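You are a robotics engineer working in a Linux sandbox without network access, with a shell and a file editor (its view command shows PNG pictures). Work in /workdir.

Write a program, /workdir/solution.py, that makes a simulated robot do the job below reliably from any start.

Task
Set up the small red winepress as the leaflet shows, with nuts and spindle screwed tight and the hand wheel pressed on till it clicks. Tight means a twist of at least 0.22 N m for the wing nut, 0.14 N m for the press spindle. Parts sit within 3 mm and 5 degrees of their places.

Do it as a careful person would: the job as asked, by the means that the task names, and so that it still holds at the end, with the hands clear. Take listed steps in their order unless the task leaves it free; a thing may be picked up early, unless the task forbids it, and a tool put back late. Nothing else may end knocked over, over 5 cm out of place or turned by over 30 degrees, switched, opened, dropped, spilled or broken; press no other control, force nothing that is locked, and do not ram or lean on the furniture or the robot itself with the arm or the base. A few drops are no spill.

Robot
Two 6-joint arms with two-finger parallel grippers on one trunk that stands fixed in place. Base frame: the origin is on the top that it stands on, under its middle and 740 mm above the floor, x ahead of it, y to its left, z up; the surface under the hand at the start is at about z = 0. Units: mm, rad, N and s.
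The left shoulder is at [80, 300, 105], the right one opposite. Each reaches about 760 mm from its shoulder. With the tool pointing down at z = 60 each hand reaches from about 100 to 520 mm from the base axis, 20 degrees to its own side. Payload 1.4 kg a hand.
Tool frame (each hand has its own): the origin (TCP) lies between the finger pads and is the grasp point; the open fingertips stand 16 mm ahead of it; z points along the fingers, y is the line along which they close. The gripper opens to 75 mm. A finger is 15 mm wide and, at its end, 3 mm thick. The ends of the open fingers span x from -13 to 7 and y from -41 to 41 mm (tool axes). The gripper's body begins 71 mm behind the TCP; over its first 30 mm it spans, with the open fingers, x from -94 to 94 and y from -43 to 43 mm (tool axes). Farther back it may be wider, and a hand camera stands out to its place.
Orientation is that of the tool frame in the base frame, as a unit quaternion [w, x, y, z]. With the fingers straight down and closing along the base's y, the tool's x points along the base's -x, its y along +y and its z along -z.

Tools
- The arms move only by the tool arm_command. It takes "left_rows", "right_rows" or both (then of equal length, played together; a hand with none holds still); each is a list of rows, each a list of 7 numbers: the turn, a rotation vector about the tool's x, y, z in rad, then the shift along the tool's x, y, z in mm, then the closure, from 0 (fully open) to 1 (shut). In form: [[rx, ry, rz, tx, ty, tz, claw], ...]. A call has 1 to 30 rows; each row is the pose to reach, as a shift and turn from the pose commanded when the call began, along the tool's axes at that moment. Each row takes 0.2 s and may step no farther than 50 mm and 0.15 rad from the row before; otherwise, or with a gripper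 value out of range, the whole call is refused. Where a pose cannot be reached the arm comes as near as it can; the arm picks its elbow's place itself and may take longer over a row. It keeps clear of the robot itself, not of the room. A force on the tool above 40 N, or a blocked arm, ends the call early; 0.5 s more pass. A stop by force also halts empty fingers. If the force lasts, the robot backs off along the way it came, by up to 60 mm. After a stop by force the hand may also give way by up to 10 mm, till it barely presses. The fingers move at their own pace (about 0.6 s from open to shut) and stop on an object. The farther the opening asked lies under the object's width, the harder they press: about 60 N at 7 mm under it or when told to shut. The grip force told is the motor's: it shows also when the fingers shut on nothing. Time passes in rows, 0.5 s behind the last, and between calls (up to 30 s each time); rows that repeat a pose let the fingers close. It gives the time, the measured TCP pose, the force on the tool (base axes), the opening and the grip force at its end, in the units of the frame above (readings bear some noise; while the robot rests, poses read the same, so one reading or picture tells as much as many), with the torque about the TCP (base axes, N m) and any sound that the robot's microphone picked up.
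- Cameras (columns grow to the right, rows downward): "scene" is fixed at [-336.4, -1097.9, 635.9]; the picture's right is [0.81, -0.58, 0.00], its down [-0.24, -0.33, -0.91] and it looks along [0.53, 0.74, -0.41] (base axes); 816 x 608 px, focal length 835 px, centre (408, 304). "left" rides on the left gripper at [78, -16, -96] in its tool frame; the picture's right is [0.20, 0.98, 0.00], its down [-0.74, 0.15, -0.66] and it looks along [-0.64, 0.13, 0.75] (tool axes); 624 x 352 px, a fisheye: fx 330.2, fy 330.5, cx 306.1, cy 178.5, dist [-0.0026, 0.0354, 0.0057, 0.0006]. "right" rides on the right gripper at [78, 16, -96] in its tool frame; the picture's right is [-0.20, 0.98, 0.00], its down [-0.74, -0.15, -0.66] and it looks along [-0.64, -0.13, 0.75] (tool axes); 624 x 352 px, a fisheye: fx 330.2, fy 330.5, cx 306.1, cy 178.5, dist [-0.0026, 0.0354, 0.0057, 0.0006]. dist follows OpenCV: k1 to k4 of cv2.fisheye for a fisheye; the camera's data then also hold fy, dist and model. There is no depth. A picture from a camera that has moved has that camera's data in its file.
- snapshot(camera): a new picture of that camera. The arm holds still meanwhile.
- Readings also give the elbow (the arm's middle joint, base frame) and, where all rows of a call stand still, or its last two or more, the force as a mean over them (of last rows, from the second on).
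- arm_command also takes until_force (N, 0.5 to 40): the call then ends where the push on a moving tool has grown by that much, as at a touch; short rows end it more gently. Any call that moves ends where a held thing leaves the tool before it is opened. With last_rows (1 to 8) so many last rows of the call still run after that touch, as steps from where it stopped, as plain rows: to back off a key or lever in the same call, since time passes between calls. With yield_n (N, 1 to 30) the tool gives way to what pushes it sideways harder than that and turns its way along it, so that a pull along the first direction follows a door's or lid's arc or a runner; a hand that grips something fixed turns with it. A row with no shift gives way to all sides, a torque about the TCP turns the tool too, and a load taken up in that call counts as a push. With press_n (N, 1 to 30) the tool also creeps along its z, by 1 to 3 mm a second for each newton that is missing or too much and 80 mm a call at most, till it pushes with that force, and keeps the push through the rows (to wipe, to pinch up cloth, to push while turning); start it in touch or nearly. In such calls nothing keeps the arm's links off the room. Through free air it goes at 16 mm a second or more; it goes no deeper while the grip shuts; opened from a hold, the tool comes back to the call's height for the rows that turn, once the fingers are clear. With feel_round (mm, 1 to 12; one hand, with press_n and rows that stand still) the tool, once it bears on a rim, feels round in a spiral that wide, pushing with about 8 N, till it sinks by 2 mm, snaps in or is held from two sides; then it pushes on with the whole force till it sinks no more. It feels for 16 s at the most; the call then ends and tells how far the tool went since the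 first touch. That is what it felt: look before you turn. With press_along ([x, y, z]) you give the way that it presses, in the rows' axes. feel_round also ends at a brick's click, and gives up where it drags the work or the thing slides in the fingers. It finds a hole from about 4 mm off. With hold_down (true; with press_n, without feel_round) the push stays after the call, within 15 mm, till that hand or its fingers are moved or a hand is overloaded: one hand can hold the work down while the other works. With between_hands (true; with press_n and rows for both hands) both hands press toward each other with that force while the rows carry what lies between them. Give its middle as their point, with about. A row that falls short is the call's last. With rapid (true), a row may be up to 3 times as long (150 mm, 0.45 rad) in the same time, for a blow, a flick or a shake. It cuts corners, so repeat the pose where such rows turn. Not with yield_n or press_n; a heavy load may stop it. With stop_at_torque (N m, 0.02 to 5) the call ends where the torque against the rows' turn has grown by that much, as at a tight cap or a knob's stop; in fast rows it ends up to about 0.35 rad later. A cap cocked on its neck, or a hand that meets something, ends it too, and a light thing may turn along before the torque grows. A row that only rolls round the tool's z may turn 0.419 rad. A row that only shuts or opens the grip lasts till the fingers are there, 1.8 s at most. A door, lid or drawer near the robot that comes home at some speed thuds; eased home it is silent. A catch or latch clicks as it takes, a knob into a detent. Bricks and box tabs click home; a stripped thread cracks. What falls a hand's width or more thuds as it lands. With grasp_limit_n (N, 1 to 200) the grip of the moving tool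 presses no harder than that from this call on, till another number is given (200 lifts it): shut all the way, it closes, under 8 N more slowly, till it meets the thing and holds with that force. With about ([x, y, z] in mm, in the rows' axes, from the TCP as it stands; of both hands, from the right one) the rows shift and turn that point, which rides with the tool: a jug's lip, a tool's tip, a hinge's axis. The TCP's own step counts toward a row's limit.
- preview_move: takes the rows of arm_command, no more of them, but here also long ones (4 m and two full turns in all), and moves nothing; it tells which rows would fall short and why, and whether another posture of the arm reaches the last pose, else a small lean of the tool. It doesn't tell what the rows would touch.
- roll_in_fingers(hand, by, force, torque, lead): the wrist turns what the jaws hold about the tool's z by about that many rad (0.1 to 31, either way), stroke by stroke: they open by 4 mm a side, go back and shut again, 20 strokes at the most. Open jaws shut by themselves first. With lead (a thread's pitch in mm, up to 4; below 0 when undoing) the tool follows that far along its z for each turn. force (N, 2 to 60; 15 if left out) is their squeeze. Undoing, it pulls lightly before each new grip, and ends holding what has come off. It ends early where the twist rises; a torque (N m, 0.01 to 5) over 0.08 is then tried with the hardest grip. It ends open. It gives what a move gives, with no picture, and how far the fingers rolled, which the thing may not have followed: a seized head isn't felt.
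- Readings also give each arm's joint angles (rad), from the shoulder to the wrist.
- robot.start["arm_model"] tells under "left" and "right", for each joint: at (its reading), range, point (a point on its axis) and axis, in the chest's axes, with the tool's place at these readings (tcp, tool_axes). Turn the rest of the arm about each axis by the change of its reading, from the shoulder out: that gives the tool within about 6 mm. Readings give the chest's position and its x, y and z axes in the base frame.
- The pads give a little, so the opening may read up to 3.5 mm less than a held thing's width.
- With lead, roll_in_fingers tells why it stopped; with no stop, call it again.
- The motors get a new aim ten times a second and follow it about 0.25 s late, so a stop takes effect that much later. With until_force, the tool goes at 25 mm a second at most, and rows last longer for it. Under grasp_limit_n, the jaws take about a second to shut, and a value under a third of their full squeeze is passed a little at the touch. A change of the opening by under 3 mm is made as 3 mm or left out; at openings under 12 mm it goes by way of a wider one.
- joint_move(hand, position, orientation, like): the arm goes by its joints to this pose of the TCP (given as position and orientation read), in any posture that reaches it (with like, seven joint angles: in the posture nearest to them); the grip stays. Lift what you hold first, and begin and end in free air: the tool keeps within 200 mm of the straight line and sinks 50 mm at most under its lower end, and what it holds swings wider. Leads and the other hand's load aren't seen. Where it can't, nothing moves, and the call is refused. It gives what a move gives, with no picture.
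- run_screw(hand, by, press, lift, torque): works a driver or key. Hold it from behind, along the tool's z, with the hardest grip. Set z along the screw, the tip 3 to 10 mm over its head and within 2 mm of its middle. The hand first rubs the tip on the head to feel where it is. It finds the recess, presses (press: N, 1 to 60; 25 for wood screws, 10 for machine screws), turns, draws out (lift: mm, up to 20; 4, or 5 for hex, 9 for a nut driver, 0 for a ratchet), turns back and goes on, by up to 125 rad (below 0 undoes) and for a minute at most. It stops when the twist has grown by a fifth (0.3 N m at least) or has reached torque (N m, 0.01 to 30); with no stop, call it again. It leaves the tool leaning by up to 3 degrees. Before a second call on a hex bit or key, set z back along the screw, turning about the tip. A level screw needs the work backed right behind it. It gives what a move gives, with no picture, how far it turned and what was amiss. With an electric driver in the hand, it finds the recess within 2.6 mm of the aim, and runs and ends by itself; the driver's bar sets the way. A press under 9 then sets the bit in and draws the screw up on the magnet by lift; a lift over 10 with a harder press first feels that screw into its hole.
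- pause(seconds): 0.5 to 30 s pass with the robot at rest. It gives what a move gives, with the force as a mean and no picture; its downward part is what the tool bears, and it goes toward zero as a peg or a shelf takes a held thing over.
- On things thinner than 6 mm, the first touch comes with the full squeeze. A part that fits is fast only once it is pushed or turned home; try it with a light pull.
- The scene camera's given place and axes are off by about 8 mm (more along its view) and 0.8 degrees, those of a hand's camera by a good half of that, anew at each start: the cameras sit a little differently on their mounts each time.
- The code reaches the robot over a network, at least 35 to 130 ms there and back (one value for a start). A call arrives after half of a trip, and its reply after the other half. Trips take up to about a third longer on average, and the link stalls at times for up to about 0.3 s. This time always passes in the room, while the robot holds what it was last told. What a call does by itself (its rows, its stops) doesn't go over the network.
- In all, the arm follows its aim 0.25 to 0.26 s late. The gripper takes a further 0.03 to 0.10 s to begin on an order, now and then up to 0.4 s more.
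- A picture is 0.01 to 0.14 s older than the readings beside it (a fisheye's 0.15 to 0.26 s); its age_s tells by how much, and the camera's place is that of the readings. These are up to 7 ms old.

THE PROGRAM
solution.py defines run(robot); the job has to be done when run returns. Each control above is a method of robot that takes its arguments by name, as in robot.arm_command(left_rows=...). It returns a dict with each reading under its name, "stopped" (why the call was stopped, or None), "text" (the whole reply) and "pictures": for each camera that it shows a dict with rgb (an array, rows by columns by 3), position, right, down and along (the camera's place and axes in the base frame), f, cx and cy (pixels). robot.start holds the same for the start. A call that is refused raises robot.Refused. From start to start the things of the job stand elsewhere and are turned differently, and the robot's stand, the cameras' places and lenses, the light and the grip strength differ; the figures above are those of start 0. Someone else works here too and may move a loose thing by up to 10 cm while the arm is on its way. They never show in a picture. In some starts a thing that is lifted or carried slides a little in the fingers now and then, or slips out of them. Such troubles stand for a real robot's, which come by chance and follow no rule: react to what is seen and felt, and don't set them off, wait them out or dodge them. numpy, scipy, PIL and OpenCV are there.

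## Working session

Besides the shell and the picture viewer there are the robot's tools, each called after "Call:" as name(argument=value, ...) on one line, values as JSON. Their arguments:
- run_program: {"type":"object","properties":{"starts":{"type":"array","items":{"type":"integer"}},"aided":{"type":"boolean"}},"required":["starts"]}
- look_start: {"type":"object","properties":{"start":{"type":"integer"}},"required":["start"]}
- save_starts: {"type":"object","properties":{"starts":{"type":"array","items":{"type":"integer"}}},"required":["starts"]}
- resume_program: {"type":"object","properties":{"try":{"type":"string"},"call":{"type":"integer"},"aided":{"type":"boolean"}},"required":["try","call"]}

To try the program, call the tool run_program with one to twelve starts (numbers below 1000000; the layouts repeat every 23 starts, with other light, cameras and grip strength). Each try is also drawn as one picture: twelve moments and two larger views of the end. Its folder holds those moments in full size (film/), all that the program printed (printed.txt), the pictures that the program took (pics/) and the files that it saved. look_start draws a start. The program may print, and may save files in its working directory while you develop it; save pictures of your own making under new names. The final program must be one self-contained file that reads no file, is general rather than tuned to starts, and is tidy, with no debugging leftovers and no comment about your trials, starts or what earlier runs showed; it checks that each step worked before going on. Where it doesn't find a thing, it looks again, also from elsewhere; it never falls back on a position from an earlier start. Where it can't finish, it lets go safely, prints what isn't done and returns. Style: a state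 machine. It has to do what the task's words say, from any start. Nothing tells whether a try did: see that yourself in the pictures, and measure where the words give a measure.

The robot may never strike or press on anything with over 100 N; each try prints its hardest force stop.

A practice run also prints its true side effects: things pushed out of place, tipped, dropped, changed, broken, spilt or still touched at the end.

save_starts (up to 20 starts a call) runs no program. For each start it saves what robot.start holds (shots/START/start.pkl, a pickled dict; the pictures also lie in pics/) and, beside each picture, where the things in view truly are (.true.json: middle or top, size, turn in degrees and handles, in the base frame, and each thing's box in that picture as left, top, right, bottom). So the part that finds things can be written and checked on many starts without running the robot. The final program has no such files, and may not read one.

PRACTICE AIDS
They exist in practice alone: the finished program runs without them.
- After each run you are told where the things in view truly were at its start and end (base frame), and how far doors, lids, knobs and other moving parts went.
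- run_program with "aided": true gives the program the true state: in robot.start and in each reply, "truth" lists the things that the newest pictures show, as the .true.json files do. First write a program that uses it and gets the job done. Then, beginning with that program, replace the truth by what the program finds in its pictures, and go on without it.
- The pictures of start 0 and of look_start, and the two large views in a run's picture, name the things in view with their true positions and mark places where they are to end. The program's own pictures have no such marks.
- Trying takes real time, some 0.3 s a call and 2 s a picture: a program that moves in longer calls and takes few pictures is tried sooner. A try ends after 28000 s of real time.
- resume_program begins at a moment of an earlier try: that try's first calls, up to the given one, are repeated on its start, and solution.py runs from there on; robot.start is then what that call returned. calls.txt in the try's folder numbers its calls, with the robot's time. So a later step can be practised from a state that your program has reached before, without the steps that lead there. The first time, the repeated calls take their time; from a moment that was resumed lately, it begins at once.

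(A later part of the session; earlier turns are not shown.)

```bash
cd /workdir && cat src/20_shapes.py src/40_vision.py
```

```text
# ---------------------------------------------------------------------------
# Shapes of the parts and of the gripper
# ---------------------------------------------------------------------------

def polygon(radius, z, corners, at=(0, 0)):
    """A level regular polygon. Up to eight corners, the radius is that of its flats."""
    a = (np.arange(corners) + 0.5) * 2 * np.pi / corners
    r = radius / np.cos(np.pi / corners) if corners <= 8 else radius
    return np.c_[at[0] + r * np.cos(a), at[1] + r * np.sin(a), np.full(corners, float(z))]


def rectangle(a, b, z, at=(0, 0)):
    return np.array([(a, b, z), (-a, b, z), (-a, -b, z), (a, -b, z)], float) + [*at, 0]


class Shape:
    """A rigid body: triangles that hide things, edges that show, solids to keep clear of."""

    def __init__(self):
        self.triangles = np.zeros((0, 3, 3))
        self.ends = np.zeros((0, 2, 3))
        self.normals = np.zeros((0, 2, 3))
        self.sharp = np.zeros(0, bool)
        self.solids = []

    def middle(self):
        return (self.ends.min((0, 1)) + self.ends.max((0, 1))) / 2

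    def radius(self):
        return norm(self.ends - self.middle).max()

    def skin(self):
        """Points spread evenly over the surface."""
        a, b, c = np.swapaxes(self.triangles, 0, 1)
        areas = np.cumsum(norm(np.cross(b - a, c - a)))
        faces = np.searchsorted(areas, (np.arange(150) + 0.5) / 150 * areas[-1])
        return np.einsum("pk,pkd->pd", np.random.default_rng(0).dirichlet([1, 1, 1], 150), self.triangles[faces])

    def add_edges(self, a, b, n1, n2, sharp):
        self.ends = np.r_[self.ends, np.stack([a, b], 1)]
        self.normals = np.r_[self.normals, np.stack([n1 + 0 * a, n2 + 0 * a], 1)]
        self.sharp = np.r_[self.sharp, sharp | np.zeros(len(a), bool)]

    def loft(self, rings, closed=False, T=np.eye(4), unseen=()):
        """Skins a stack of rings; the last joins the first if closed, else both get a lid."""
        rings = apply(T, np.array(rings, float))
        if closed:
            low, high = rings, np.roll(rings, -1, 0)
        else:
            first, last = (0 * ring + ring.mean(0) for ring in rings[[0, -1]])
            low, high = np.r_[[first], rings], np.r_[rings, [last]]
        low_next, high_next = np.roll(low, -1, 1), np.roll(high, -1, 1)
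        normals = unit(np.cross(high_next - low, high - low_next))
        faces = np.r_[np.stack([low, low_next, high_next], 2), np.stack([low, high_next, high], 2)]
        faces = faces.reshape(-1, 3, 3)
        areas = norm(np.cross(faces[:, 1] - faces[:, 0], faces[:, 2] - faces[:, 0]))
        self.triangles = np.r_[self.triangles, faces[areas > 1e-6]]
        for k, ring in enumerate(rings):
            n1, n2 = normals[[k - 1, k] if closed else [k, k + 1]]
            if k not in unseen:
                self.add_edges(ring, np.roll(ring, -1, 0), n1, n2, (n1 * n2).sum(1) < 0.85)
        for a, b, n1 in zip(low, high, normals):
            n2 = np.roll(n1, 1, 0)
            if np.ptp(n1, axis=0).max() > 0.05:
                self.add_edges(a, b, n1, n2, (n1 * n2).sum(1) < 0.85)
        return self

    def lathe(self, profile, corners=24, at=(0, 0), closed=False, unseen=()):
        self.loft([polygon(r, z, corners, at) for r, z in profile], closed, unseen=unseen)
        return self

    def box(self, a, b, z0, z1, at=(0, 0), T=np.eye(4)):
        self.loft([rectangle(a, b, z0, at), rectangle(a, b, z1, at)], T=T)
        return self.brick(a, b, z0, z1, at, T)

    def mark(self, ring, T=np.eye(4)):
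        """A line on a face that looks up, such as the rim of a hole."""
        ring = apply(T, ring)
        self.add_edges(ring, np.roll(ring, -1, 0), T[:3, 2], T[:3, 2], True)
        return self

    def brick(self, a, b, z0, z1, at=(0, 0), T=np.eye(4)):
        self.solids.append((inv(T @ shift(*at, (z0 + z1) / 2)), np.array([a, b, (z1 - z0) / 2]), None))
        return self

    def tube(self, r0, r1, z0, z1, at=(0, 0)):
        r0 = r0 or -r1
        half = np.array([r1 - r0, z1 - z0]) / 2
        self.solids.append((inv(shift(*at, (z0 + z1) / 2)), half, (r0 + r1) / 2))
        return self

    def distance(self, points):
        """Signed distance of points, in the shape's frame, from its solids."""
        nearest = np.inf
        for into, half, radius in self.solids:
            p = points @ into[:3, :3].T + into[:3, 3]
            if radius is not None:
                p = np.stack([np.hypot(p[..., 0], p[..., 1]) - radius, p[..., 2]], -1)
            out = np.abs(p) - half
            nearest = np.minimum(nearest, norm(np.maximum(out, 0)) + np.minimum(out.max(-1), 0))
        return nearest


POST_Y, SHOULDER_Z, STUD_TOP = 90.0, 166.3, 192.0
TRAY_FLOOR, PLATE_TOP, BOARD_TOP, WEB_TOP = 56.0, 60.0, 6.0, 9.0
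BEAKER_SPOT, SPOT_TOP = (-90.0, -90.0), 7.0
SLOT_RADIUS, RING_HEIGHT, STAVE_LENGTH = 47.4, 22.0, 90.0
HOOP_SKIRT, YOKE_HEIGHT, PLUNGER_HEIGHT, PARCEL_HEIGHT = 13.0, 14.0, 66.0, 36.0
SHANK_LENGTH, HEX_TOP, PEG_TOP = 48.1, 64.2, 78.0
LEAFLET_LEAN = turn(1, -60 * DEG)
RACK_PLACES = [shift(x, y, 6.0) for x in (-64.5, -21.5, 21.5, 64.5) for y in (-29.25, 29.25)]


def make_press():
    press = Shape().lathe([(78, 52), (78, 66), (74, 66), (74, TRAY_FLOOR)], 48)
    press.lathe([(37.4, TRAY_FLOOR), (37.4, PLATE_TOP)], 8)
    press.tube(0, 78, 0, TRAY_FLOOR).tube(74, 78, 52, 66).box(15, 103, 33, 48)
    for y in (-POST_Y, POST_Y):
        press.lathe([(7.4, 48), (7.4, SHOULDER_Z), (4, SHOULDER_Z), (4, STUD_TOP)], 20, (0, y))
        press.tube(0, 7.4, 48, SHOULDER_Z, (0, y)).tube(0, 4, SHOULDER_Z, STUD_TOP, (0, y))
    press.box(15, 8.6, 51, 63, (93, 0), turn(2, -135 * DEG))
    press.box(96.6, 115.6, 0, BOARD_TOP, (-27, -8))
    for radius in (28.5, 30.5):
        press.mark(polygon(radius, BOARD_TOP, 32, BEAKER_SPOT))
    return press


def make_ring():
    ring = Shape().lathe([(56.6, 0), (56.6, RING_HEIGHT), (38, RING_HEIGHT), (38, 0)], 8, closed=True)
    for k in range(8):
        ring.mark(rectangle(6.3, 13.3, RING_HEIGHT, (SLOT_RADIUS, 0)), turn(2, k * np.pi / 4))
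    return ring.tube(39, 59, 0, RING_HEIGHT)


def make_hoop():
    profile = [(57.9, 0), (57.9, 17), (42.9, 17), (42.9, HOOP_SKIRT), (54.5, HOOP_SKIRT), (54.5, 0)]
    return Shape().lathe(profile, 8, closed=True, unseen=(3, 4, 5)).tube(44, 60, 0, 17)


def make_plunger():
    profile = [(36.5, 0), (36.5, 10.9), (13.95, 11.9), (13.95, 63.5), (13.3, 64), (13.85, 64), (13.85, PLUNGER_HEIGHT)]
    return Shape().lathe(profile, 32, unseen=(4, 5)).tube(0, 36.5, 0, 11).tube(0, 14, 0, PLUNGER_HEIGHT)


def make_yoke():
    yoke = Shape().box(104.7, 13.9, 0, YOKE_HEIGHT).mark(polygon(7.9, YOKE_HEIGHT, 16))
    for x in (-POST_Y, POST_Y):
        yoke.mark(polygon(4.9, YOKE_HEIGHT, 16, (x, 0)))
    return yoke


def make_nut():
    nut = Shape().lathe([(8.4, 0), (8.4, 11.1), (4.2, 11.1), (4.2, 0)], 20, closed=True)
    wing = np.array([(7.3, 3), (18.8, 8.4), (18.8, 21.8), (12, 21.8), (7.3, 11.6)])
    for angle in (0, np.pi):
        faces = [np.c_[wing, np.full(5, side)] for side in (-1.8, 1.8)]
        nut.loft(faces, T=turn(2, angle) @ turn(0, np.pi / 2))
    return nut.tube(0, 8.4, 0, 11.1).brick(18.8, 1.8, 7, 21.8)


def make_spindle():
    spindle = Shape().lathe([(6.9, 0), (6.9, SHANK_LENGTH)], 20).tube(0, 7, 0, PEG_TOP)
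    spindle.lathe([(13, SHANK_LENGTH), (13, HEX_TOP)], 6).tube(0, 14, SHANK_LENGTH, HEX_TOP)
    return spindle.lathe([(4, HEX_TOP), (4, PEG_TOP - 1)], 20)


def make_wheel():
    profile = [(29, 2), (29, 12), (25, 14), (23, WEB_TOP), (11, WEB_TOP), (9, 14), (5.3, 14), (5.3, 0)]
    return Shape().lathe(profile, 32, closed=True, unseen=(7,)).tube(0, 29, 0, 13)


def make_rack(stave_places=()):
    rack = Shape().box(85.9, 54, 0, 25.7)
    for place in stave_places:
        rack.box(6, 13, 20, STAVE_LENGTH, T=place)
    return rack


SHAPES = {
    "press": make_press(),
    "ring": make_ring(),
    "hoop": make_hoop(),
    "yoke": make_yoke(),
    "nut": make_nut(),
    "spindle": make_spindle(),
    "wheel": make_wheel(),
    "stave": Shape().loft([rectangle(3.6, 10.6, 0), rectangle(6, 13, 2.4), rectangle(6, 13, STAVE_LENGTH)])
                    .brick(6, 13, 0, STAVE_LENGTH),
    "beaker": Shape().lathe([(25.5, 0), (27.1, 40), (24, 40), (22, 4)], 32, unseen=(3,)).tube(0, 26.5, 0, 40),
    "parcel": Shape().lathe([(25.4, 0), (29.1, 7.6), (29.2, 28.4), (25.4, PARCEL_HEIGHT)])
                     .tube(0, 29, 0, PARCEL_HEIGHT),
    "plunger": make_plunger(),
    "block": Shape().box(26.8, 26.8, 0, 34).mark(polygon(8, 34, 16)),
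    "rack": make_rack(),
    "leaflet": Shape().box(168, 211, -3, 0, (168, 0), LEAFLET_LEAN).brick(168, 211, -40, 0, (168, 0), LEAFLET_LEAN),
}

FINGER_SECTIONS = ((-71, -65, -8, 4.5, 25), (-60, -65, 7, 5, 25), (-51, -64.8, 6.5, 3.35, 24.4),
                   (-10.5, -28.8, 6.5, 0.8, 7.6), (16, -5.1, 6.5, -0.1, 2.9))


def make_finger(side, sections, grown=0.0):
    """Sections along the tool's z give the finger's back, front, inner and outer faces."""
    rings = np.array([[(front + grown, outer + grown, z), (0.6 * back if z < 16 else back, outer + grown, z),
                       (back - grown, inner - grown, z), (front + grown, inner - grown, z)]
                      for z, back, front, inner, outer in sections], float) * [1, side, 1]
    rings[-1, :, 2] += grown
    return Shape().loft(rings[:, ::side], unseen=(0,))


FINGERS = {side: make_finger(side, FINGER_SECTIONS[2:]) for side in (1, -1)}
THICK_FINGERS = {side: make_finger(side, FINGER_SECTIONS, 1.5) for side in (1, -1)}
GRIPPER_BODY = Shape().box(45, 70, -100, -62, (-36, 0))


def gripper_triangles(opening):
    fingers = [THICK_FINGERS[side].triangles + [0, side * opening / 2, 0] for side in (1, -1)]
    return np.concatenate([GRIPPER_BODY.triangles, *fingers])


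def make_finger_balls():
    """Balls (x, y, z, radius) on the faces of the finger on the +y side, with the gripper shut."""
    sections = np.array(FINGER_SECTIONS)
    balls = []
    for z in (16, 10, 3, -4, -11, -20, -30, -40, -51, -61, -70):
        _, _, front, inner, outer = (np.interp(z, sections[:, 0], column) for column in sections.T)
        back = np.interp(z, (-68, -10.5, 16), (-94, -28.8, -5))
        for x in np.linspace(back, front, int((front - back) / 11) + 2):
            balls += [(x, y, z, max(0, -z) / 30) for y in (inner, outer)]
    return np.array(balls)


FINGER_BALLS = make_finger_balls()
HAND_BALLS = np.array([(x, y, -80, 17) for x in (-76, -44, -12) for y in (-30, 0, 30)]
                      + [(-44, 0, z, 38) for z in (-110, -140, -170)] + [(20, 0, -118, 14), (50, 0, -108, 14)])
CAMERA_BALL = np.array([82, -16, -101, 23])
LINK_BALLS = {1: np.array([(0, 0, z, 48) for z in (130, 200, 264)]),
              2: np.array([(-30, 0, 25, 48)] + [(-60, 0, z, 36) for z in (70, 115, 160, 205)]),
              3: np.array([(0, 0, 0, 48), (-30, 0, 40, 42), (-58, 0, 74, 42)])}
UPPER_ARM = Shape().tube(0, 57, -40, 280)


def stand_distance(points):
    """The distance of points from the zones round the trunk and the arms' feet, which the robot won't enter."""
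    x, aside, z = points[..., 0], np.abs(np.abs(points[..., 1]) - 300), points[..., 2]
    trunk = norm(points[..., :2]) - np.interp(z, (80, 130), (64, 52))
    feet = np.maximum(np.hypot(x - 60, (aside - 70).clip(0)) - 55, z - 65)
    return np.minimum(np.minimum(trunk, feet), np.maximum(np.hypot(x - 60, aside) - 58, z - 150))
# ---------------------------------------------------------------------------
# Pictures: projection, edges and features
# ---------------------------------------------------------------------------

NUDGE = np.array([0.05] * 3 + [2e-4] * 3)
NUDGES = motion(np.diag(NUDGE))
EDGE_BIAS = 0.5
OPPONENT_COLOURS = np.float32([[0.33, 0.8, 0.3], [0.33, -0.8, 0.3], [0.33, 0, -0.6]])


def hidden(points, triangles, slack=1.0):
    """Which points lie behind a triangle, as seen from the origin."""
    if not len(triangles) or not len(points):
        return np.zeros(len(points), bool)
    sides = np.cross(triangles, np.roll(triangles, -1, 1))
    volume = (sides[:, 0] * triangles[:, 2]).sum(1)
    sides, volume = np.float32(sides[volume < 0]), np.float32(volume[volume < 0])
    rays = np.float32(points * (1 - slack / norm(points))[:, None])
    a, b, c = (rays @ sides[:, k].T for k in range(3))
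    return ((np.maximum(np.maximum(a, b), c) <= 0) & (a + b + c < volume)).any(1)


def sample(image, uv, how=cv2.INTER_LINEAR):
    return cv2.remap(image, np.float32(uv), None, how, borderMode=cv2.BORDER_REPLICATE)


def colour_gradients(rgb):
    """The gradients of three opponent colours, and how large noise makes them."""
    colours = cv2.GaussianBlur(np.float32(rgb), (0, 0), 0.6) @ OPPONENT_COLOURS
    gx, gy = cv2.Sobel(colours, -1, 1, 0) / 8, cv2.Sobel(colours, -1, 0, 1) / 8
    return gx, gy, 0.7 + 0.012 * cv2.blur(colours[..., 0], (9, 9))


def edge_maps(gx, gy, noise):
    """For eight directions of the normal: how surely an edge runs through each pixel."""
    xx, xy, yy = (np.einsum("ijk,ijk->ij", a, b) / noise ** 2 for a, b in ((gx, gx), (gx, gy), (gy, gy)))
    maps = []
    for angle in np.arange(8) * np.pi / 8:
        c, s = float(np.cos(angle)), float(np.sin(angle))
        across = np.abs(c * c * xx + 2 * c * s * xy + s * s * yy)
        edge = np.maximum(0, np.sqrt(across) - 2 * np.sqrt(np.abs(xx + yy - across))) ** 2
        maps.append(edge / (edge + 6))
    return maps


def tints(rgb):
    """Redness, yellowness and brightness, on a log scale."""
    return np.log(np.float32(rgb) + 20) @ np.float32([[1, 0, 0], [-1, 1, 1], [0, -1, 0]])


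def normal_index(tangent):
    return np.rint(heading(tangent) * 8 / np.pi + 4).astype(int) % 8


class Picture:
    """A picture of a hand's fisheye camera. `eye` is its frame, `wood` the table's tint in that camera."""

    def __init__(self, data, eye, opening, wood):
        self.rgb, self.eye, self.opening, self.wood = data["rgb"], eye, opening, wood
        self.focal = np.array([data["f"], data["fy"]])
        self.centre = np.array([data["cx"], data["cy"]])
        self.lens = np.r_[np.asarray(data["dist"], float)[::-1], 1]
        self.size = np.array(self.rgb.shape[1::-1])
        self.gx, self.gy, self.noise = colour_gradients(self.rgb)
        self.place_gripper()

    def place_gripper(self):
        self.gripper = apply(inv(self.eye.local.value), gripper_triangles(self.opening))

    def project(self, points):
        r = np.hypot(points[..., 0], points[..., 1]) + 1e-9
        angle = np.arctan2(r, points[..., 2])
        scale = angle * np.polyval(self.lens, angle ** 2) / r
        return points[..., :2] * scale[..., None] * self.focal + self.centre

    def rays(self, uv):
        xy = (uv - self.centre) / self.focal
        angle = r = norm(xy)[..., None] + 1e-9
        for _ in range(8):
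            angle = r / np.polyval(self.lens, angle ** 2)
        return np.concatenate([xy / r * np.sin(angle), np.cos(angle)], -1)

    def inside(self, uv, border=3):
        return ((uv > border) & (uv < self.size - 1 - border)).all(-1)

    def shows(self, points, screens):
        """Which points, given in the camera's frame, are in the picture and behind none of the screens."""
        shown = self.inside(self.project(points))
        for triangles in screens:
            shown[shown] = ~hidden(points[shown], triangles)
        return shown

    def tints_at(self, points):
        return tints(sample(self.rgb, self.project(points)[None])[0]) if len(points) else np.zeros((0, 3))

    def against_wood(self, tint):
        """A tint less the wood's, free of the camera's colour cast and saturation."""
        return (tint - self.wood) / [self.wood[1] + self.wood[0], self.wood[1] + self.wood[0], 1]

    def open_pixels(self):
        """An image that is 0 where the gripper is in the way and 1 elsewhere."""
        mask = np.ones(self.rgb.shape[:2], np.float32)
        corners = self.gripper[(self.gripper[..., 2] > 1).all(1)]
        along = np.linspace(0, 1, 6)[:, None]
        rims = corners[:, :, None] * (1 - along) + np.roll(corners, -1, 1)[:, :, None] * along
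        for rim in self.project(rims).reshape(len(corners), -1, 2):
            cv2.fillPoly(mask, [np.int32(np.rint(rim))], 0)
        return cv2.erode(mask, np.ones((7, 7)), borderValue=0)

    def features(self):
        """Rays and descriptors of SIFT features off the gripper."""
        grey = cv2.createCLAHE(2.0, (6, 4)).apply(cv2.cvtColor(self.rgb, cv2.COLOR_RGB2GRAY))
        sift = cv2.SIFT_create(1500, contrastThreshold=0.015)
        points, descriptors = sift.detectAndCompute(grey, np.uint8(self.open_pixels()))
        if len(points) < 2:
            return np.zeros((0, 3)), np.zeros((0, 128))
        uv = np.array([point.pt for point in points]) - 0.25
        return self.rays(uv), np.sqrt(descriptors / descriptors.sum(1, keepdims=True))


def outline(shape, T, step):
    """Points, `step` radians apart, on the edges that show from the origin, with their tangents and edge numbers."""
    facing = (shape.normals * (inv(T)[:3, 3] - shape.ends[:, :1])).sum(2) > 0
    ends = shape.ends[(facing[:, 0] != facing[:, 1]) | (shape.sharp & facing[:, 0])]
    seen = apply(T, ends)
    lengths = norm(unit(seen[:, 0]) - unit(seen[:, 1])) / step
    total = np.r_[0, np.cumsum(lengths)]
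    at = np.arange(0.5, total[-1])
    edge = np.searchsorted(total, at) - 1
    tangents = ends[edge, 1] - ends[edge, 0]
    points = ends[edge, 0] + ((at - total[edge]) / lengths[edge])[:, None] * tangents
    shown = ~hidden(apply(T, points), apply(T, shape.triangles))
    return points[shown], unit(tangents[shown]), edge[shown]


class Edges:
    """The outline of a shape in a picture, with the picture's edges near each of its points."""

    def __init__(self, picture, shape, T, screens, reach):
        self.picture = picture
        points, tangents, lines = outline(shape, T, 4 / picture.focal[0])
        seen = apply(T, points)
        shown = picture.shows(seen, screens)
        self.points, self.tangents, self.lines = points[shown], tangents[shown], lines[shown]
        self.count = len(self.points)
        self.share = self.count / max(len(points), 1)
        if self.count:
            self.uv = picture.project(seen[shown])
            along = unit(picture.project(apply(T, self.points + 0.1 * self.tangents)) - self.uv)
            self.across = along[:, ::-1] * [1, -1]
            self.collect(along, reach)

    def collect(self, along, reach):
        """Keeps the four strongest edges on the normal of each point."""
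        picture, steps = self.picture, span(reach, 0.5)
        lines = self.uv[:, None] + steps[:, None] * self.across[:, None]
        gx, gy = (sum(sample(g, lines + k * along[:, None], cv2.INTER_CUBIC) for k in (-1, 0, 1)) / 3
                  for g in (picture.gx, picture.gy))
        slope, skew = (norm(gx * d[:, :1, None] + gy * d[:, 1:, None]) for d in (self.across, along))
        strength = np.maximum(0, slope - 1.5 * skew) / sample(picture.noise, lines)
        a, b, c = slope[:, :-2], slope[:, 1:-1], slope[:, 2:]
        strength = strength[:, 1:-1] * ((b >= a) & (b > c))
        places = steps[1:-1] + 0.25 * (a - c) / np.minimum(a - 2 * b + c, -1e-6)
        best = np.argsort(-strength, 1)[:, :4]
        strength = np.take_along_axis(strength, best, 1)
        self.found = np.take_along_axis(places, best, 1).clip(-reach, reach)
        self.trust = strength ** 2 / (strength ** 2 + 4) * np.sqrt(strength / (strength[:, :1] + 1e-6))

    def offsets(self, T):
        return ((self.picture.project(apply(T, self.points)) - self.uv) * self.across).sum(-1)

    def agreement(self, T, blur):
        """For each point, how well an edge of the picture lies on it."""
        misses = self.found - self.offsets(T)[..., None]
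        return (self.trust * np.exp(-0.5 * (misses / blur) ** 2)).max(-1)

    def pull(self, T, blur):
        """Information and gradient for a small motion of the shape in its own axes."""
        offsets = self.offsets(T)
        misses = self.found - offsets[:, None]
        shares = self.trust * np.exp(-0.5 * (misses / blur) ** 2)
        total = shares.sum(1)
        miss = (shares * misses).sum(1) / (total + 1e-9)
        J = (self.offsets(T @ NUDGES) - offsets) / NUDGE[:, None]
        weights = total / (total + 0.15) / blur ** 2
        weighted = J * weights
        shared = np.array([np.bincount(self.lines, row) for row in weighted])
        weighted -= (shared / (np.bincount(self.lines, weights) + EDGE_BIAS ** -2))[:, self.lines] * weights
        damping = np.eye(6) + weighted @ J.T @ self.common_error(T)
        return np.linalg.solve(damping, weighted @ J.T), np.linalg.solve(damping, weighted @ miss)

    def common_error(self, T):
        """The covariance of errors that all points share, which their number doesn't lessen."""
        middle = self.points.mean(0)
        sight = middle - inv(T)[:3, 3]
        sideways = 0.2 * norm(sight) / self.picture.focal[0]
        turning = sideways / (norm(self.points - middle).mean() + 1)
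        cov = np.diag([sideways ** 2] * 3 + [turning ** 2] * 3)
        cov[:3, :3] += np.outer(sight, sight) * turning ** 2
        carry = adjoint(shift(*middle))
        return carry @ cov @ carry.T


class Overlap:
    """Features that two pictures share."""

    def __init__(self, first, second, features):
        self.eyes = first.eye, second.eye
        (rays_a, a), (rays_b, b) = features[first], features[second]
        self.rays = np.zeros((2, 0, 3))
        if len(a) and len(b):
            likeness = a @ b.T
            match, top = likeness.argmax(1), np.partition(likeness, -2, 1)[:, -2:]
            mutual = likeness.argmax(0)[match] == np.arange(len(a))
            good = mutual & (1 - top[:, 1] < 0.6 * (1 - top[:, 0])) & (top[:, 1] > 0.85)
            self.rays = np.stack([rays_a[good], rays_b[match[good]]])

    def geometry(self, A, B):
        """Per feature: the pixels by which its rays miss each other, where they cross and how sharply."""
        a, b = (rays @ np.swapaxes(T[..., :3, :3], -1, -2) for rays, T in zip(self.rays, (A, B)))
        start = A[..., None, :3, 3]
        baseline = B[..., None, :3, 3] - start
        ta, tb, ab = np.cross(baseline, a), np.cross(baseline, b), np.cross(a, b)
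        miss = 330 * (ta * b).sum(-1) / np.sqrt((ta * ta + tb * tb).sum(-1) + 1e-9)
        depth = (tb * ab).sum(-1) / ((ab * ab).sum(-1) + 1e-12)
        return miss, start + depth[..., None] * a, np.where(depth > 100, norm(ab), 0)

    def term(self, blur):
        A, B = (eye.pose for eye in self.eyes)
        miss, _, crossing = self.geometry(A, B)
        J = np.concatenate([(self.geometry(*moved)[0] - miss) / NUDGE[:, None]
                            for moved in ((NUDGES @ A, B), (A, NUDGES @ B))])
        weighted = J * (crossing > 0) / (1 + (miss / blur) ** 2 / 2) ** 2 / blur ** 2
        return np.concatenate([eye.jacobian() for eye in self.eyes]), weighted @ J.T, -weighted @ miss

    def points(self):
        miss, points, crossing = self.geometry(*(eye.pose for eye in self.eyes))
        return points[(np.abs(miss) < 0.8) & (crossing > 0.2)]
```

```bash
cd /workdir && cat src/30_belief.py && sed -n 1,163p src/10_geometry.py && cat dev/load.py dev/ed.py build.sh
```

```text
# ---------------------------------------------------------------------------
# What is known about the arms and the things: one Gaussian over a tree of frames
# ---------------------------------------------------------------------------

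class Unknown:
    """A pose or a list of numbers that the belief estimates."""

    def __init__(self, value, at):
        self.value, self.at = value, at


class Belief:
    def __init__(self):
        self.unknowns = []
        self.cov = np.zeros((0, 0))

    def add(self, value, spread):
        size = len(self.cov)
        self.unknowns.append(Unknown(value, slice(size, size + len(spread))))
        self.cov = np.pad(self.cov, (0, len(spread)))
        self.reset(self.unknowns[-1], value, spread)
        return self.unknowns[-1]

    def drop_after(self, count):
        del self.unknowns[count:]
        size = self.unknowns[-1].at.stop
        self.cov = self.cov[:size, :size]

    def reset(self, unknown, value, spread):
        unknown.value = value
        self.cov[unknown.at] = self.cov[:, unknown.at] = 0
        self.loosen(unknown, spread)

    def loosen(self, unknown, spread):
        """Adds doubt: standard deviations, or a matrix whose columns are independent errors."""
        root = np.diag(spread) if np.ndim(spread) == 1 else spread
        self.cov[unknown.at, unknown.at] += root @ root.T

    def fade(self, unknown, kept, spread):
        """Lets a list of numbers drift back toward zero with the given spread."""
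        unknown.value = unknown.value * kept
        self.cov[unknown.at] *= kept
        self.cov[:, unknown.at] *= kept
        self.loosen(unknown, np.sqrt(1 - kept ** 2) * spread)

    def save(self):
        return [unknown.value for unknown in self.unknowns], self.cov.copy()

    def restore(self, saved):
        for unknown, value in zip(self.unknowns, saved[0]):
            unknown.value = value
        self.cov = saved[1].copy()

    def update(self, rounds):
        """Iterated Kalman update. Each round lists (Jacobian, information, gradient) terms."""
        before, size = self.save()[0], len(self.cov)
        change, cov = np.zeros(size), self.cov
        for terms in rounds:
            information, gradient = np.zeros((size, size)), np.zeros(size)
            for G, H, g in terms:
                used = np.flatnonzero(G.any(0))
                information[np.ix_(used, used)] += G[:, used].T @ H @ G[:, used]
                gradient += g @ G
            cov = np.linalg.solve(np.eye(size) + self.cov @ information, self.cov)
            change = cov @ (gradient + information @ change)
            for unknown, value in zip(self.unknowns, before):
                step = change[unknown.at]
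                unknown.value = value + step if value.ndim == 1 else value @ motion(step)
        self.cov = (cov + cov.T) / 2


class Frame:
    """A frame whose pose in its parent frame is estimated."""

    def __init__(self, belief, parent, local):
        self.belief, self.parent, self.local = belief, parent, local

    @property
    def pose(self):
        return self.parent.pose @ self.local.value if self.parent else self.local.value

    def jacobian(self):
        """How the frame moves in the world with each number of the belief."""
        G = self.parent.jacobian() if self.parent else np.zeros((6, len(self.belief.cov)))
        G[:, self.local.at] += adjoint(self.pose)
        return G

    def relative(self, other):
        """This frame as the other sees it, and the Jacobian of that in its own axes."""
        pose = self.pose
        return inv(other.pose) @ pose, adjoint(inv(pose)) @ (self.jacobian() - other.jacobian())


class Tool(Frame):
    """The true tool frame: joint readings plus their offsets, flex under gravity and slack."""

    def __init__(self, base, side, errors, slack, q):
        super().__init__(base.belief, base, None)
        self.side, self.errors, self.slack, self.q = side, errors, slack, q

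    def joint_error(self, q):
        offset, flex = self.errors.value.reshape(2, 6)
        return offset + flex * gravity_torque(q) + self.slack.value

    def frames(self, q):
        return self.parent.pose @ np.array(links(q + self.joint_error(q), self.side))

    def pose_at(self, q):
        return self.parent.pose @ forward(q + self.joint_error(q), self.side)

    def joints_for(self, pose):
        """The joint readings at which the tool truly has this pose."""
        true = inverse(inv(self.parent.pose) @ pose, self.side)
        return true - self.joint_error(true - self.joint_error(true))

    @property
    def pose(self):
        return self.pose_at(self.q)

    def jacobian(self):
        columns = jacobian(self.frames(self.q), np.zeros(3)).T
        G = self.parent.jacobian()
        G[:, self.errors.at] = np.c_[columns, columns * gravity_torque(self.q)]
        G[:, self.slack.at] = columns
        return G


class Thing(Frame):
    """A part, lying on the table, seated on another part or held by a tool."""

    def __init__(self, belief, kind):
        super().__init__(belief, None, belief.add(np.eye(4), np.zeros(6)))
        self.kind, self.shape = kind, SHAPES[kind]
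        self.found = self.seated = False
        self.missed_at = []

    @property
    def known(self):
        return self.found and getattr(self.parent, "known", True)

    @property
    def root(self):
        """The thing at the bottom of the pile that this one is in."""
        return self.parent.root if isinstance(self.parent, Thing) else self

    @property
    def middle(self):
        return apply(self.pose, self.shape.middle)

    def errors(self, spread, frame):
        """Errors along and about a frame's axes (else the world's, through the middle) in the thing's own."""
        return adjoint(inv(self.pose) @ (shift(*self.middle) if frame is None else frame)) * spread

    def put(self, pose, spread, parent=None, frame=None):
        self.parent, self.found = parent, True
        self.local.value = inv(parent.pose) @ pose if parent else pose
        self.belief.reset(self.local, self.local.value, self.errors(spread, frame))

    def loosen(self, spread, frame=None):
        self.belief.loosen(self.local, self.errors(spread, frame))
import enum
import functools
import itertools
import types
import typing

import cv2
import numpy as np
from scipy.sparse.csgraph import dijkstra
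from scipy.spatial.transform import Rotation

# ---------------------------------------------------------------------------
# Rigid motions (4 x 4 matrices in mm; most functions also take stacks of them)
# ---------------------------------------------------------------------------

UP = np.array([0.0, 0.0, 1.0])
DEG = np.pi / 180
inv = np.linalg.inv


def norm(v):
    return np.linalg.norm(v, axis=-1)


def unit(v):
    return v / (norm(v)[..., None] + 1e-12)


def shift(x=0.0, y=0.0, z=0.0):
    x, y, z = np.broadcast_arrays(x, y, z)
    T = np.tile(np.eye(4), x.shape + (1, 1))
    T[..., 0, 3], T[..., 1, 3], T[..., 2, 3] = x, y, z
    return T


def turn(axis, angle):
    angle = np.asarray(angle, float)
    i, j = (axis + 1) % 3, (axis + 2) % 3
    T = np.tile(np.eye(4), angle.shape + (1, 1))
    T[..., i, i] = T[..., j, j] = np.cos(angle)
    T[..., j, i], T[..., i, j] = np.sin(angle), -np.sin(angle)
    return T


def motion(v):
    """The motion of a six-vector: shift, then rotation vector."""
    v = np.asarray(v, float)
    T = shift(v[..., 0], v[..., 1], v[..., 2])
    R = Rotation.from_rotvec(np.array(v[..., 3:]).reshape(-1, 3)).as_matrix()
    T[..., :3, :3] = R.reshape(v.shape[:-1] + (3, 3))
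    return T


def six_vector(T):
    w = Rotation.from_matrix(T[..., :3, :3].reshape(-1, 3, 3)).as_rotvec()
    return np.concatenate([T[..., :3, 3], w.reshape(T.shape[:-2] + (3,))], -1)


def apply(T, points):
    points = np.asarray(points)
    origin = T[..., None, :3, 3] if points.ndim > 1 else T[..., :3, 3]
    return points @ np.swapaxes(T[..., :3, :3], -1, -2) + origin


def adjoint(T):
    """Carries a small motion (a six-vector) from T's frame into its parent's."""
    R = T[:3, :3]
    return np.block([[R, np.cross(T[:3, 3], R.T).T], [np.zeros((3, 3)), R]])


def about(point, T):
    """The motion T, carried out about a point."""
    return shift(*point) @ T @ shift(*-np.asarray(point, float))


def between(A, B, part):
    """Poses on the straight way from A to B."""
    return A @ motion(np.multiply.outer(part, six_vector(inv(A) @ B)))


def heading(v):
    return np.arctan2(v[..., 1], v[..., 0])


def angle_between(a, b):
    return np.arccos(np.clip((unit(a) * unit(b)).sum(-1), -1, 1))


def wrap(angle, period=2 * np.pi):
    return (angle + period / 2) % period - period / 2


def lattice(*axes):
    return np.stack(np.meshgrid(*axes, indexing="ij"), -1).reshape(-1, len(axes))


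def span(reach, step):
    n = int(round(reach / step))
    return np.arange(-n, n + 1) * float(step)


# ---------------------------------------------------------------------------
# Kinematics. `side` is +1 for the left arm and -1 for the right one.
# ---------------------------------------------------------------------------

JOINT_AXIS = (2, 1, 1, 1, 0, 2)
JOINT_LOW = np.array([-2.5, -1.535, 0.36, -1.535, -1.45, -2.059])
JOINT_HIGH = np.array([2.5, 2.059, 3.054, 1.535, 1.45, 2.059])
TCP_OFFSET = np.array([44.0, 0.0, 166.3])
LINK_MASSES = ((1, (0, 0, 132), 1.4), (2, (-55, 0, 125), 1.0), (3, (0, 0, 50), 0.45),
               (4, (0, 0, 0), 0.4), (5, (10, 0, 70), 0.8))


def links(q, side):
    """The frames of the six joints and of the tool."""
    q = np.asarray(q, float)
    steps = ((60, 300 * side, 0), (20, 0, 105), (0, 0, 264), (-60, 0, 245), (0, 0, 74), (0, 0, 0))
    frames, T = [], np.eye(4)
    for j, step in enumerate(steps):
        T = T @ shift(*step) @ turn(JOINT_AXIS[j], q[..., j])
        frames.append(T)
    return frames + [T @ shift(*TCP_OFFSET)]


def forward(q, side):
    return links(q, side)[-1]


def inverse(T, side):
    """Joint angles for a tool pose; out of reach, they break the elbow's limit."""
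    R = T[..., :3, :3]
    wrist = T[..., :3, 3] - R @ TCP_OFFSET - [60, 300 * side, 105]
    q1 = heading(wrist)
    A = turn(2, -q1)[..., :3, :3] @ R
    q5 = -np.arcsin(np.clip(A[..., 1, 2], -1, 1))
    q6 = np.arctan2(A[..., 1, 0], A[..., 1, 1])
    pitch = np.arctan2(A[..., 0, 2], A[..., 2, 2])
    r = norm(wrist[..., :2]) - 20 - 74 * np.sin(pitch)
    z = wrist[..., 2] - 74 * np.cos(pitch)
    upper, fore = 264.0, np.hypot(245, 60)
    bend = np.arccos(np.clip((r * r + z * z - upper ** 2 - fore ** 2) / (2 * upper * fore), -1, 1))
    q2 = np.arctan2(r, z) - np.arctan2(fore * np.sin(bend), upper + fore * np.cos(bend))
    q3 = bend + np.arctan2(60, 245)
    return np.stack([q1, q2, q3, wrap(pitch - q2 - q3), q5, q6], -1)


def joint_room(q):
    return np.minimum(q - JOINT_LOW, JOINT_HIGH - q).min(-1)


def jacobian(frames, point):
    """Rows per joint: the speed of a point on the tool, and the rate of turning."""
    axes = np.stack([frames[j][..., :3, JOINT_AXIS[j]] for j in range(6)], -2)
    levers = np.stack([point - frames[j][..., :3, 3] for j in range(6)], -2)
    return np.concatenate([np.cross(axes, levers), axes], -1)


def gravity_torque(q):
    frames, torque = links(q, 0), np.zeros(np.shape(q))
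    for link, centre, mass in LINK_MASSES:
        rise = jacobian(frames, apply(frames[link], centre))[..., :link + 1, 2]
        torque[..., :link + 1] -= 9.81e-3 * mass * rise
    return torque
import glob, pickle, sys, time
for _f in sorted(glob.glob('/workdir/src/*.py')): exec(compile(open(_f).read(), _f, 'exec'))
np.set_printoptions(precision=2, suppress=True, linewidth=200)
def readlog(run):
    run = '/workdir/runs/' + run
    with open(run + '/log.pkl', 'rb') as f:
        while True:
            try: n, k, r = pickle.load(f)
            except Exception: return
            if isinstance(r, dict):
                for p in (r.get('pictures') or {}).values(): p['rgb'] = cv2.imdecode(p['rgb'], 1)
            yield n, k, r
def crop(im, cx, cy, w, h, z, lab='', gain=1.0):
    M = np.float32([[z, 0, -(cx - w / 2) * z + (z - 1) / 2], [0, z, -(cy - h / 2) * z + (z - 1) / 2]])
    o = cv2.warpAffine(im, M, (int(w * z), int(h * z)), flags=cv2.INTER_CUBIC)
    if gain != 1: o = (255 * (o / 255.) ** (1 / gain)).astype(np.uint8)
    o = np.ascontiguousarray(o[..., ::-1]); cv2.putText(o, str(lab), (3, 16), 0, .55, (0, 255, 255), 2); return o
def grid(ims, cols, out='/workdir/v/a.png', scale=1):
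    h = max(i.shape[0] for i in ims); w = max(i.shape[1] for i in ims); rows = -(-len(ims) // cols); S = np.zeros((rows * h, cols * w, 3), np.uint8)
    for k, i in enumerate(ims): r, c = divmod(k, cols); S[r * h:r * h + i.shape[0], c * w:c * w + i.shape[1]] = i
    cv2.imwrite(out, S if scale == 1 else cv2.resize(S, None, fx=scale, fy=scale, interpolation=cv2.INTER_AREA))
class Replay:
    class Refused(Exception): pass
    class End(BaseException): pass
    def __init__(s, run, stop=1e9):
        s.it = readlog(run); s.start = next(s.it)[2]; s.truth = {}; s.n = 0; s.stop = stop; s.note(s.start)
    def note(s, r):
        for t in r.get('truth') or []: s.truth[(t['name'].split()[-1], *t['centre'][:2])] = t
    def __getattr__(s, name):
        if name.startswith('__'): raise AttributeError(name)
        def call(**k):
            s.n += 1
            n, k0, r = next(s.it, (None,) * 3)
            if n != name or s.n > s.stop: raise s.End(f'call {s.n}: {name} vs {n}')
            if isinstance(r, str): raise s.Refused(r)
            s.note(r); return r
        return call
def draw(pic, items, z=2, gain=1.2, box=None, lab=''):
    x0, y0, w, h = box or (0, 0, *pic.size); im = crop(pic.rgb, x0 + w / 2, y0 + h / 2, w, h, z, lab, gain)
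    for i, (sh, T) in enumerate(items):
        P, *_ = outline(sh, T, 5 / z / 330); P = apply(T, P); P = P[pic.inside(pic.project(P))]
        for j, (o, U) in enumerate(items):
            if j != i: P = P[~hidden(P, apply(U, o.triangles))]
        for u, v in (pic.project(P) - [x0, y0] + .5) * z - .5: cv2.rectangle(im, (int(u), int(v)), (int(u) + 1, int(v) + (z > 2)), (0, 255, 0), -1)
    return im
def items(sc, pic):
    into = inv(pic.eye.pose); M = inv(pic.eye.local.value)
    return [(t.shape, into @ t.pose) for t in sc.things if t.known] + [(FINGERS[s], M @ shift(y=s * pic.opening / 2)) for s in (1, -1)]
exec(open('/workdir/dev/keep.py').read())
def sub(f,a,b,n=1):
    f='/workdir/src/'+[x for x in __import__('os').listdir('/workdir/src') if x.startswith(str(f))][0]
    s=open(f).read(); assert s.count(a)>=1,(f,a); open(f,'w').write(s.replace(a,b,n))
def block(f,start,end,new):
    f='/workdir/src/'+[x for x in __import__('os').listdir('/workdir/src') if x.startswith(str(f))][0]
    s=open(f).read(); i=s.index(start); j=s.index(end,i+1) if end else len(s); open(f,'w').write(s[:i]+new+s[j:])
#!/bin/bash
# ./build.sh            -> final program ; ./build.sh dev/x.py ... -> with dev tails
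cd /workdir
out=${OUT:-solution.py}
: > $out
first=1
for f in src/*.py "$@"; do
  [ $first = 1 ] || printf '\n\n' >> $out
  first=0
  cat $f >> $out
done
python3 -m py_compile $out && wc -l $out
```

```bash
cd /workdir; grep -n "PRINT" runs/022_start22/dev.txt | head -30; cat dev/dbg.py dev/keep.py dev/fake.py
```

```text
379:[620] PRINT STOPPED 620 arm_command stopped in row 11 (right hand): the torque grew by the amount asked; the commanded pose is now the measured one
476:[888] PRINT STOPPED 888 arm_command stopped in row 11 (right hand): the torque grew by the amount asked; the commanded pose is now the measured one
487:[897] PRINT STOPPED 897 arm_command stopped in row 3 (right hand): the held thing left the tool; the commanded pose is now the measured one
489:[897] PRINT TIGHTEN: the right arm stopped short: stopped in row 3 (right hand): the held thing left the tool; the commanded pose is now the measured one
502:[919] PRINT GRIP_THREAD: the fingers closed to 0 mm on the nut
509:[930] PRINT GRIP_THREAD: the fingers closed to 0 mm on the nut
515:[939] PRINT GRIP_THREAD: the fingers closed to 0 mm on the nut
528:[960] PRINT GRIP_THREAD: the fingers closed to 0 mm on the nut
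534:[969] PRINT GRIP_THREAD: the fingers closed to 0 mm on the nut
540:[978] PRINT GRIP_THREAD: the fingers closed to 0 mm on the nut
542:[981] PRINT left ['nut', 'spindle', 'wheel']
543:[981] PRINT calls 981 t 2281 real 3403 cpu 258
# dev helpers: overlays of every examined picture, checkpoints
def _crop(im, cx, cy, w, h, z, lab='', gain=1.0):
    M = np.float32([[z, 0, -(cx - w / 2) * z + (z - 1) / 2], [0, z, -(cy - h / 2) * z + (z - 1) / 2]])
    o = cv2.warpAffine(im, M, (int(w * z), int(h * z)), flags=cv2.INTER_CUBIC)
    return np.ascontiguousarray((255 * (o / 255.) ** (1 / gain)).astype(np.uint8)[..., ::-1])
LOGF = None
def log(*a):
    global LOGF
    LOGF = LOGF or open('dev.txt', 'w')
    print(f'[{REC.n}]', *a, file=LOGF, flush=True)
def fmt(T):
    v = six_vector(T) if np.ndim(T) == 2 else T
    return '(' + ' '.join(f'{x:.1f}' for x in v[:3]) + ' | ' + ' '.join(f'{x/DEG:.1f}' for x in v[3:]) + ')'
_snap = Arm.snapshot
def _snapshot(s, eye=None):
    global LAST
    LAST = _snap(s, eye); return LAST
Arm.snapshot = _snapshot
def overlay(sc, pic, name):
    im = _crop(pic.rgb, 312, 176, 624, 352, 2, gain=1.25)
    for sg in sc.sightings([pic], sc.parts(), 2):
        if sg.edges.count:
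            for u, v in (sg.edges.uv + .5) * 2 - .5: cv2.rectangle(im, (int(u), int(v)), (int(u) + 1, int(v) + 1), (0, 255, 0), -1)
    cv2.putText(im, f'{REC.n} {name}', (330, 60), 0, .8, (0, 255, 255), 2); os.makedirs('ov', exist_ok=True)
    cv2.imwrite(f'ov/{REC.n:04d}.jpg', im, [cv2.IMWRITE_JPEG_QUALITY, 90])
_exam = Scene.examine
def _examine(s, arm, thing, *a, **k):
    l0, t0 = thing.local.value, arm.pose; r = _exam(s, arm, thing, *a, **k)
    log(f' examine {thing.kind} sup {r:.2f} moved', fmt(inv(l0) @ thing.local.value), 'tool', fmt(inv(t0) @ arm.pose)); overlay(s, LAST, thing.kind); return r
Scene.examine = _examine
def truth(kind, near):
    for r in reversed(REC.truths):
        L = [t for t in r if kind in t['name'].split()[-1]]
        if L:
            t = min(L, key=lambda t: norm(np.array(t['centre']) - near)); return t['centre'], t['yaw'], t['tilt']
START = int(os.getcwd().split('start')[-1].split('_')[0])
import pickle, io
def _names():
    g = globals(); m = {id(v): ('g', k) for k, v in g.items() if isinstance(v, (type, Shape))}
    m.update({id(v): ('s', k) for k, v in SHAPES.items()})
    m.update({id(v): ('p', k) for k, v in g.get('PARTS', {}).items()}); return m
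def save(obj, path):
    m = _names()
    class P(pickle.Pickler):
        def persistent_id(s, o):
            if type(o).__name__ in ('Recorder', 'Replay', 'Fake') : return ('r', 0)
            return m.get(id(o))
    with open(path, 'wb') as f: P(f).dump(obj)
def restore(path, robot=None):
    class U(pickle.Unpickler):
        def persistent_load(s, p): return robot if p[0] == 'r' else {'g': globals(), 's': SHAPES, 'p': globals().get('PARTS')}[p[0]][p[1]]
    with open(path, 'rb') as f: return U(f).load()
# smoke test: an ideal robot and blind trust instead of pictures.  fake.py RUN [seed] [chaos]
exec(open('/workdir/dev/load.py').read())
run=sys.argv[1];rng=np.random.default_rng(int(sys.argv[2]) if len(sys.argv)>2 else 0);chaos=float(sys.argv[3]) if len(sys.argv)>3 else 0
class Fake:
    class Refused(Exception): pass
    n=0;rows=0;twist=0;strokes=0
    def reply(s,arm,q,opening,stopped=None):
        s.n+=1;j=q*[-arm.side,1,1,1,-arm.side,-arm.side]+[0,0,0,0,np.pi/2,0]
        return {arm.hand+'_joint angles':np.insert(j,2,0).tolist(),arm.hand+'_opening':opening,arm.hand+'_ft_torque':[0,0,s.twist],'stopped':stopped,'heard':'click' if state is State.CLICK else None}
    def arm_command(s,**k):
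        arm=next(a for a in job.scene.arms if a.hand+'_rows' in k);rows=np.array(k[arm.hand+'_rows']);s.rows+=len(rows)
        assert len(rows)<=30 and np.isfinite(rows).all()
        aim=inverse(forward(arm.aim,arm.side)@motion(rows[-1,[3,4,5,0,1,2]]),arm.side)
        q=aim-arm.friction.lead(aim,arm.direction);opening=75*(1-rows[-1,6]);stopped=None
        if state is State.CLICK and opening<40 and arm.tool.pose_at(q)[2,3]<job.thing.pose[2,3]+15: q=arm.q
        if opening==0:
            if state in (State.GRIP_THREAD,State.RUN_DOWN,State.TIGHTEN): opening=arm.opening if arm.opening<40 and state is not State.GRIP_THREAD else s.width()
            elif arm.held: opening=arm.opening
            elif state is State.FETCH: opening=job.plan.hold.width
        s.twist=0
        if state in (State.RUN_DOWN,State.TIGHTEN) and job.screwing.strokes>2: s.twist=0.4
        if rng.random()<chaos and state is not State.SURVEY:
            stopped='chaos';q=(q+arm.q)/2
            if arm.held and rng.random()<.5: opening=0;arm.held.was=s.last_pose.get(arm.held)
        return s.reply(arm,q,opening,stopped)
    last_pose={}
    def width(s):
        w=job.screwing;return w.thread.pinches[int(np.argmin([abs(six_vector(inv(w.axis@turn(2,w.bearing)@g)@w.arm.pose)[:3]).sum() for g in w.grips]))].width
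    def joint_move(s,hand,position,orientation):
        arm=next(a for a in job.scene.arms if a.hand==hand);return s.reply(arm,within_limits(arm.aim,0.02),arm.opening)
R=Fake();sc=restore(sorted(glob.glob(f'/workdir/runs/{run}/ck/*.pkl'))[0],R)[0].scene
for a in sc.arms: a.robot=R
_S=Scene;Scene=lambda r:sc;job=Job(R);Scene=_S
def examine(s,arm,thing,doubt,frame=None,instead=None,slides=()):
    if rng.random()<chaos*3: return 0.2
    if instead is not None: thing.local.value=thing.local.value@inv(thing.pose)@instead
    if thing.parent is None: R.last_pose[thing]=thing.pose
    elif thing is arm.held and job.plan.spot is not None: R.last_pose[thing]=job.plan.spot
    return 1.0
Scene.examine=examine
def locate(s,thing,top,rests,least):
    thing.found=False
    if rng.random()<0.7: thing.put(R.last_pose.get(thing,shift(250,-400)@rests[0][0]),ON_TABLE)
Scene.locate=locate
import types
Arm.still_picture=lambda s:types.SimpleNamespace(eye=types.SimpleNamespace(pose=s.eye.pose))
TopView=lambda *a:None
state=State.CHOOSE;t0=time.time();log=[]
while state is not State.DONE:
    if state is State.CHOOSE: log.append('|'+(job.kind or '')[:2])
    elif state not in (State.FETCH,State.INSERT,State.CHECK,State.ADVANCE): log.append(state.name[:4].lower())
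    if state is State.GRIP_THREAD and job.screwing is None: job.thing.put(job.berth.pose(key(5)),ON_THREAD,job.berth.base)
    state=job.step(state)
print(' '.join(log));print(run,'left',[k for k,v in job.todo.items() if v],'calls',R.n,'rows',R.rows,f'{time.time()-t0:.0f}s')
```

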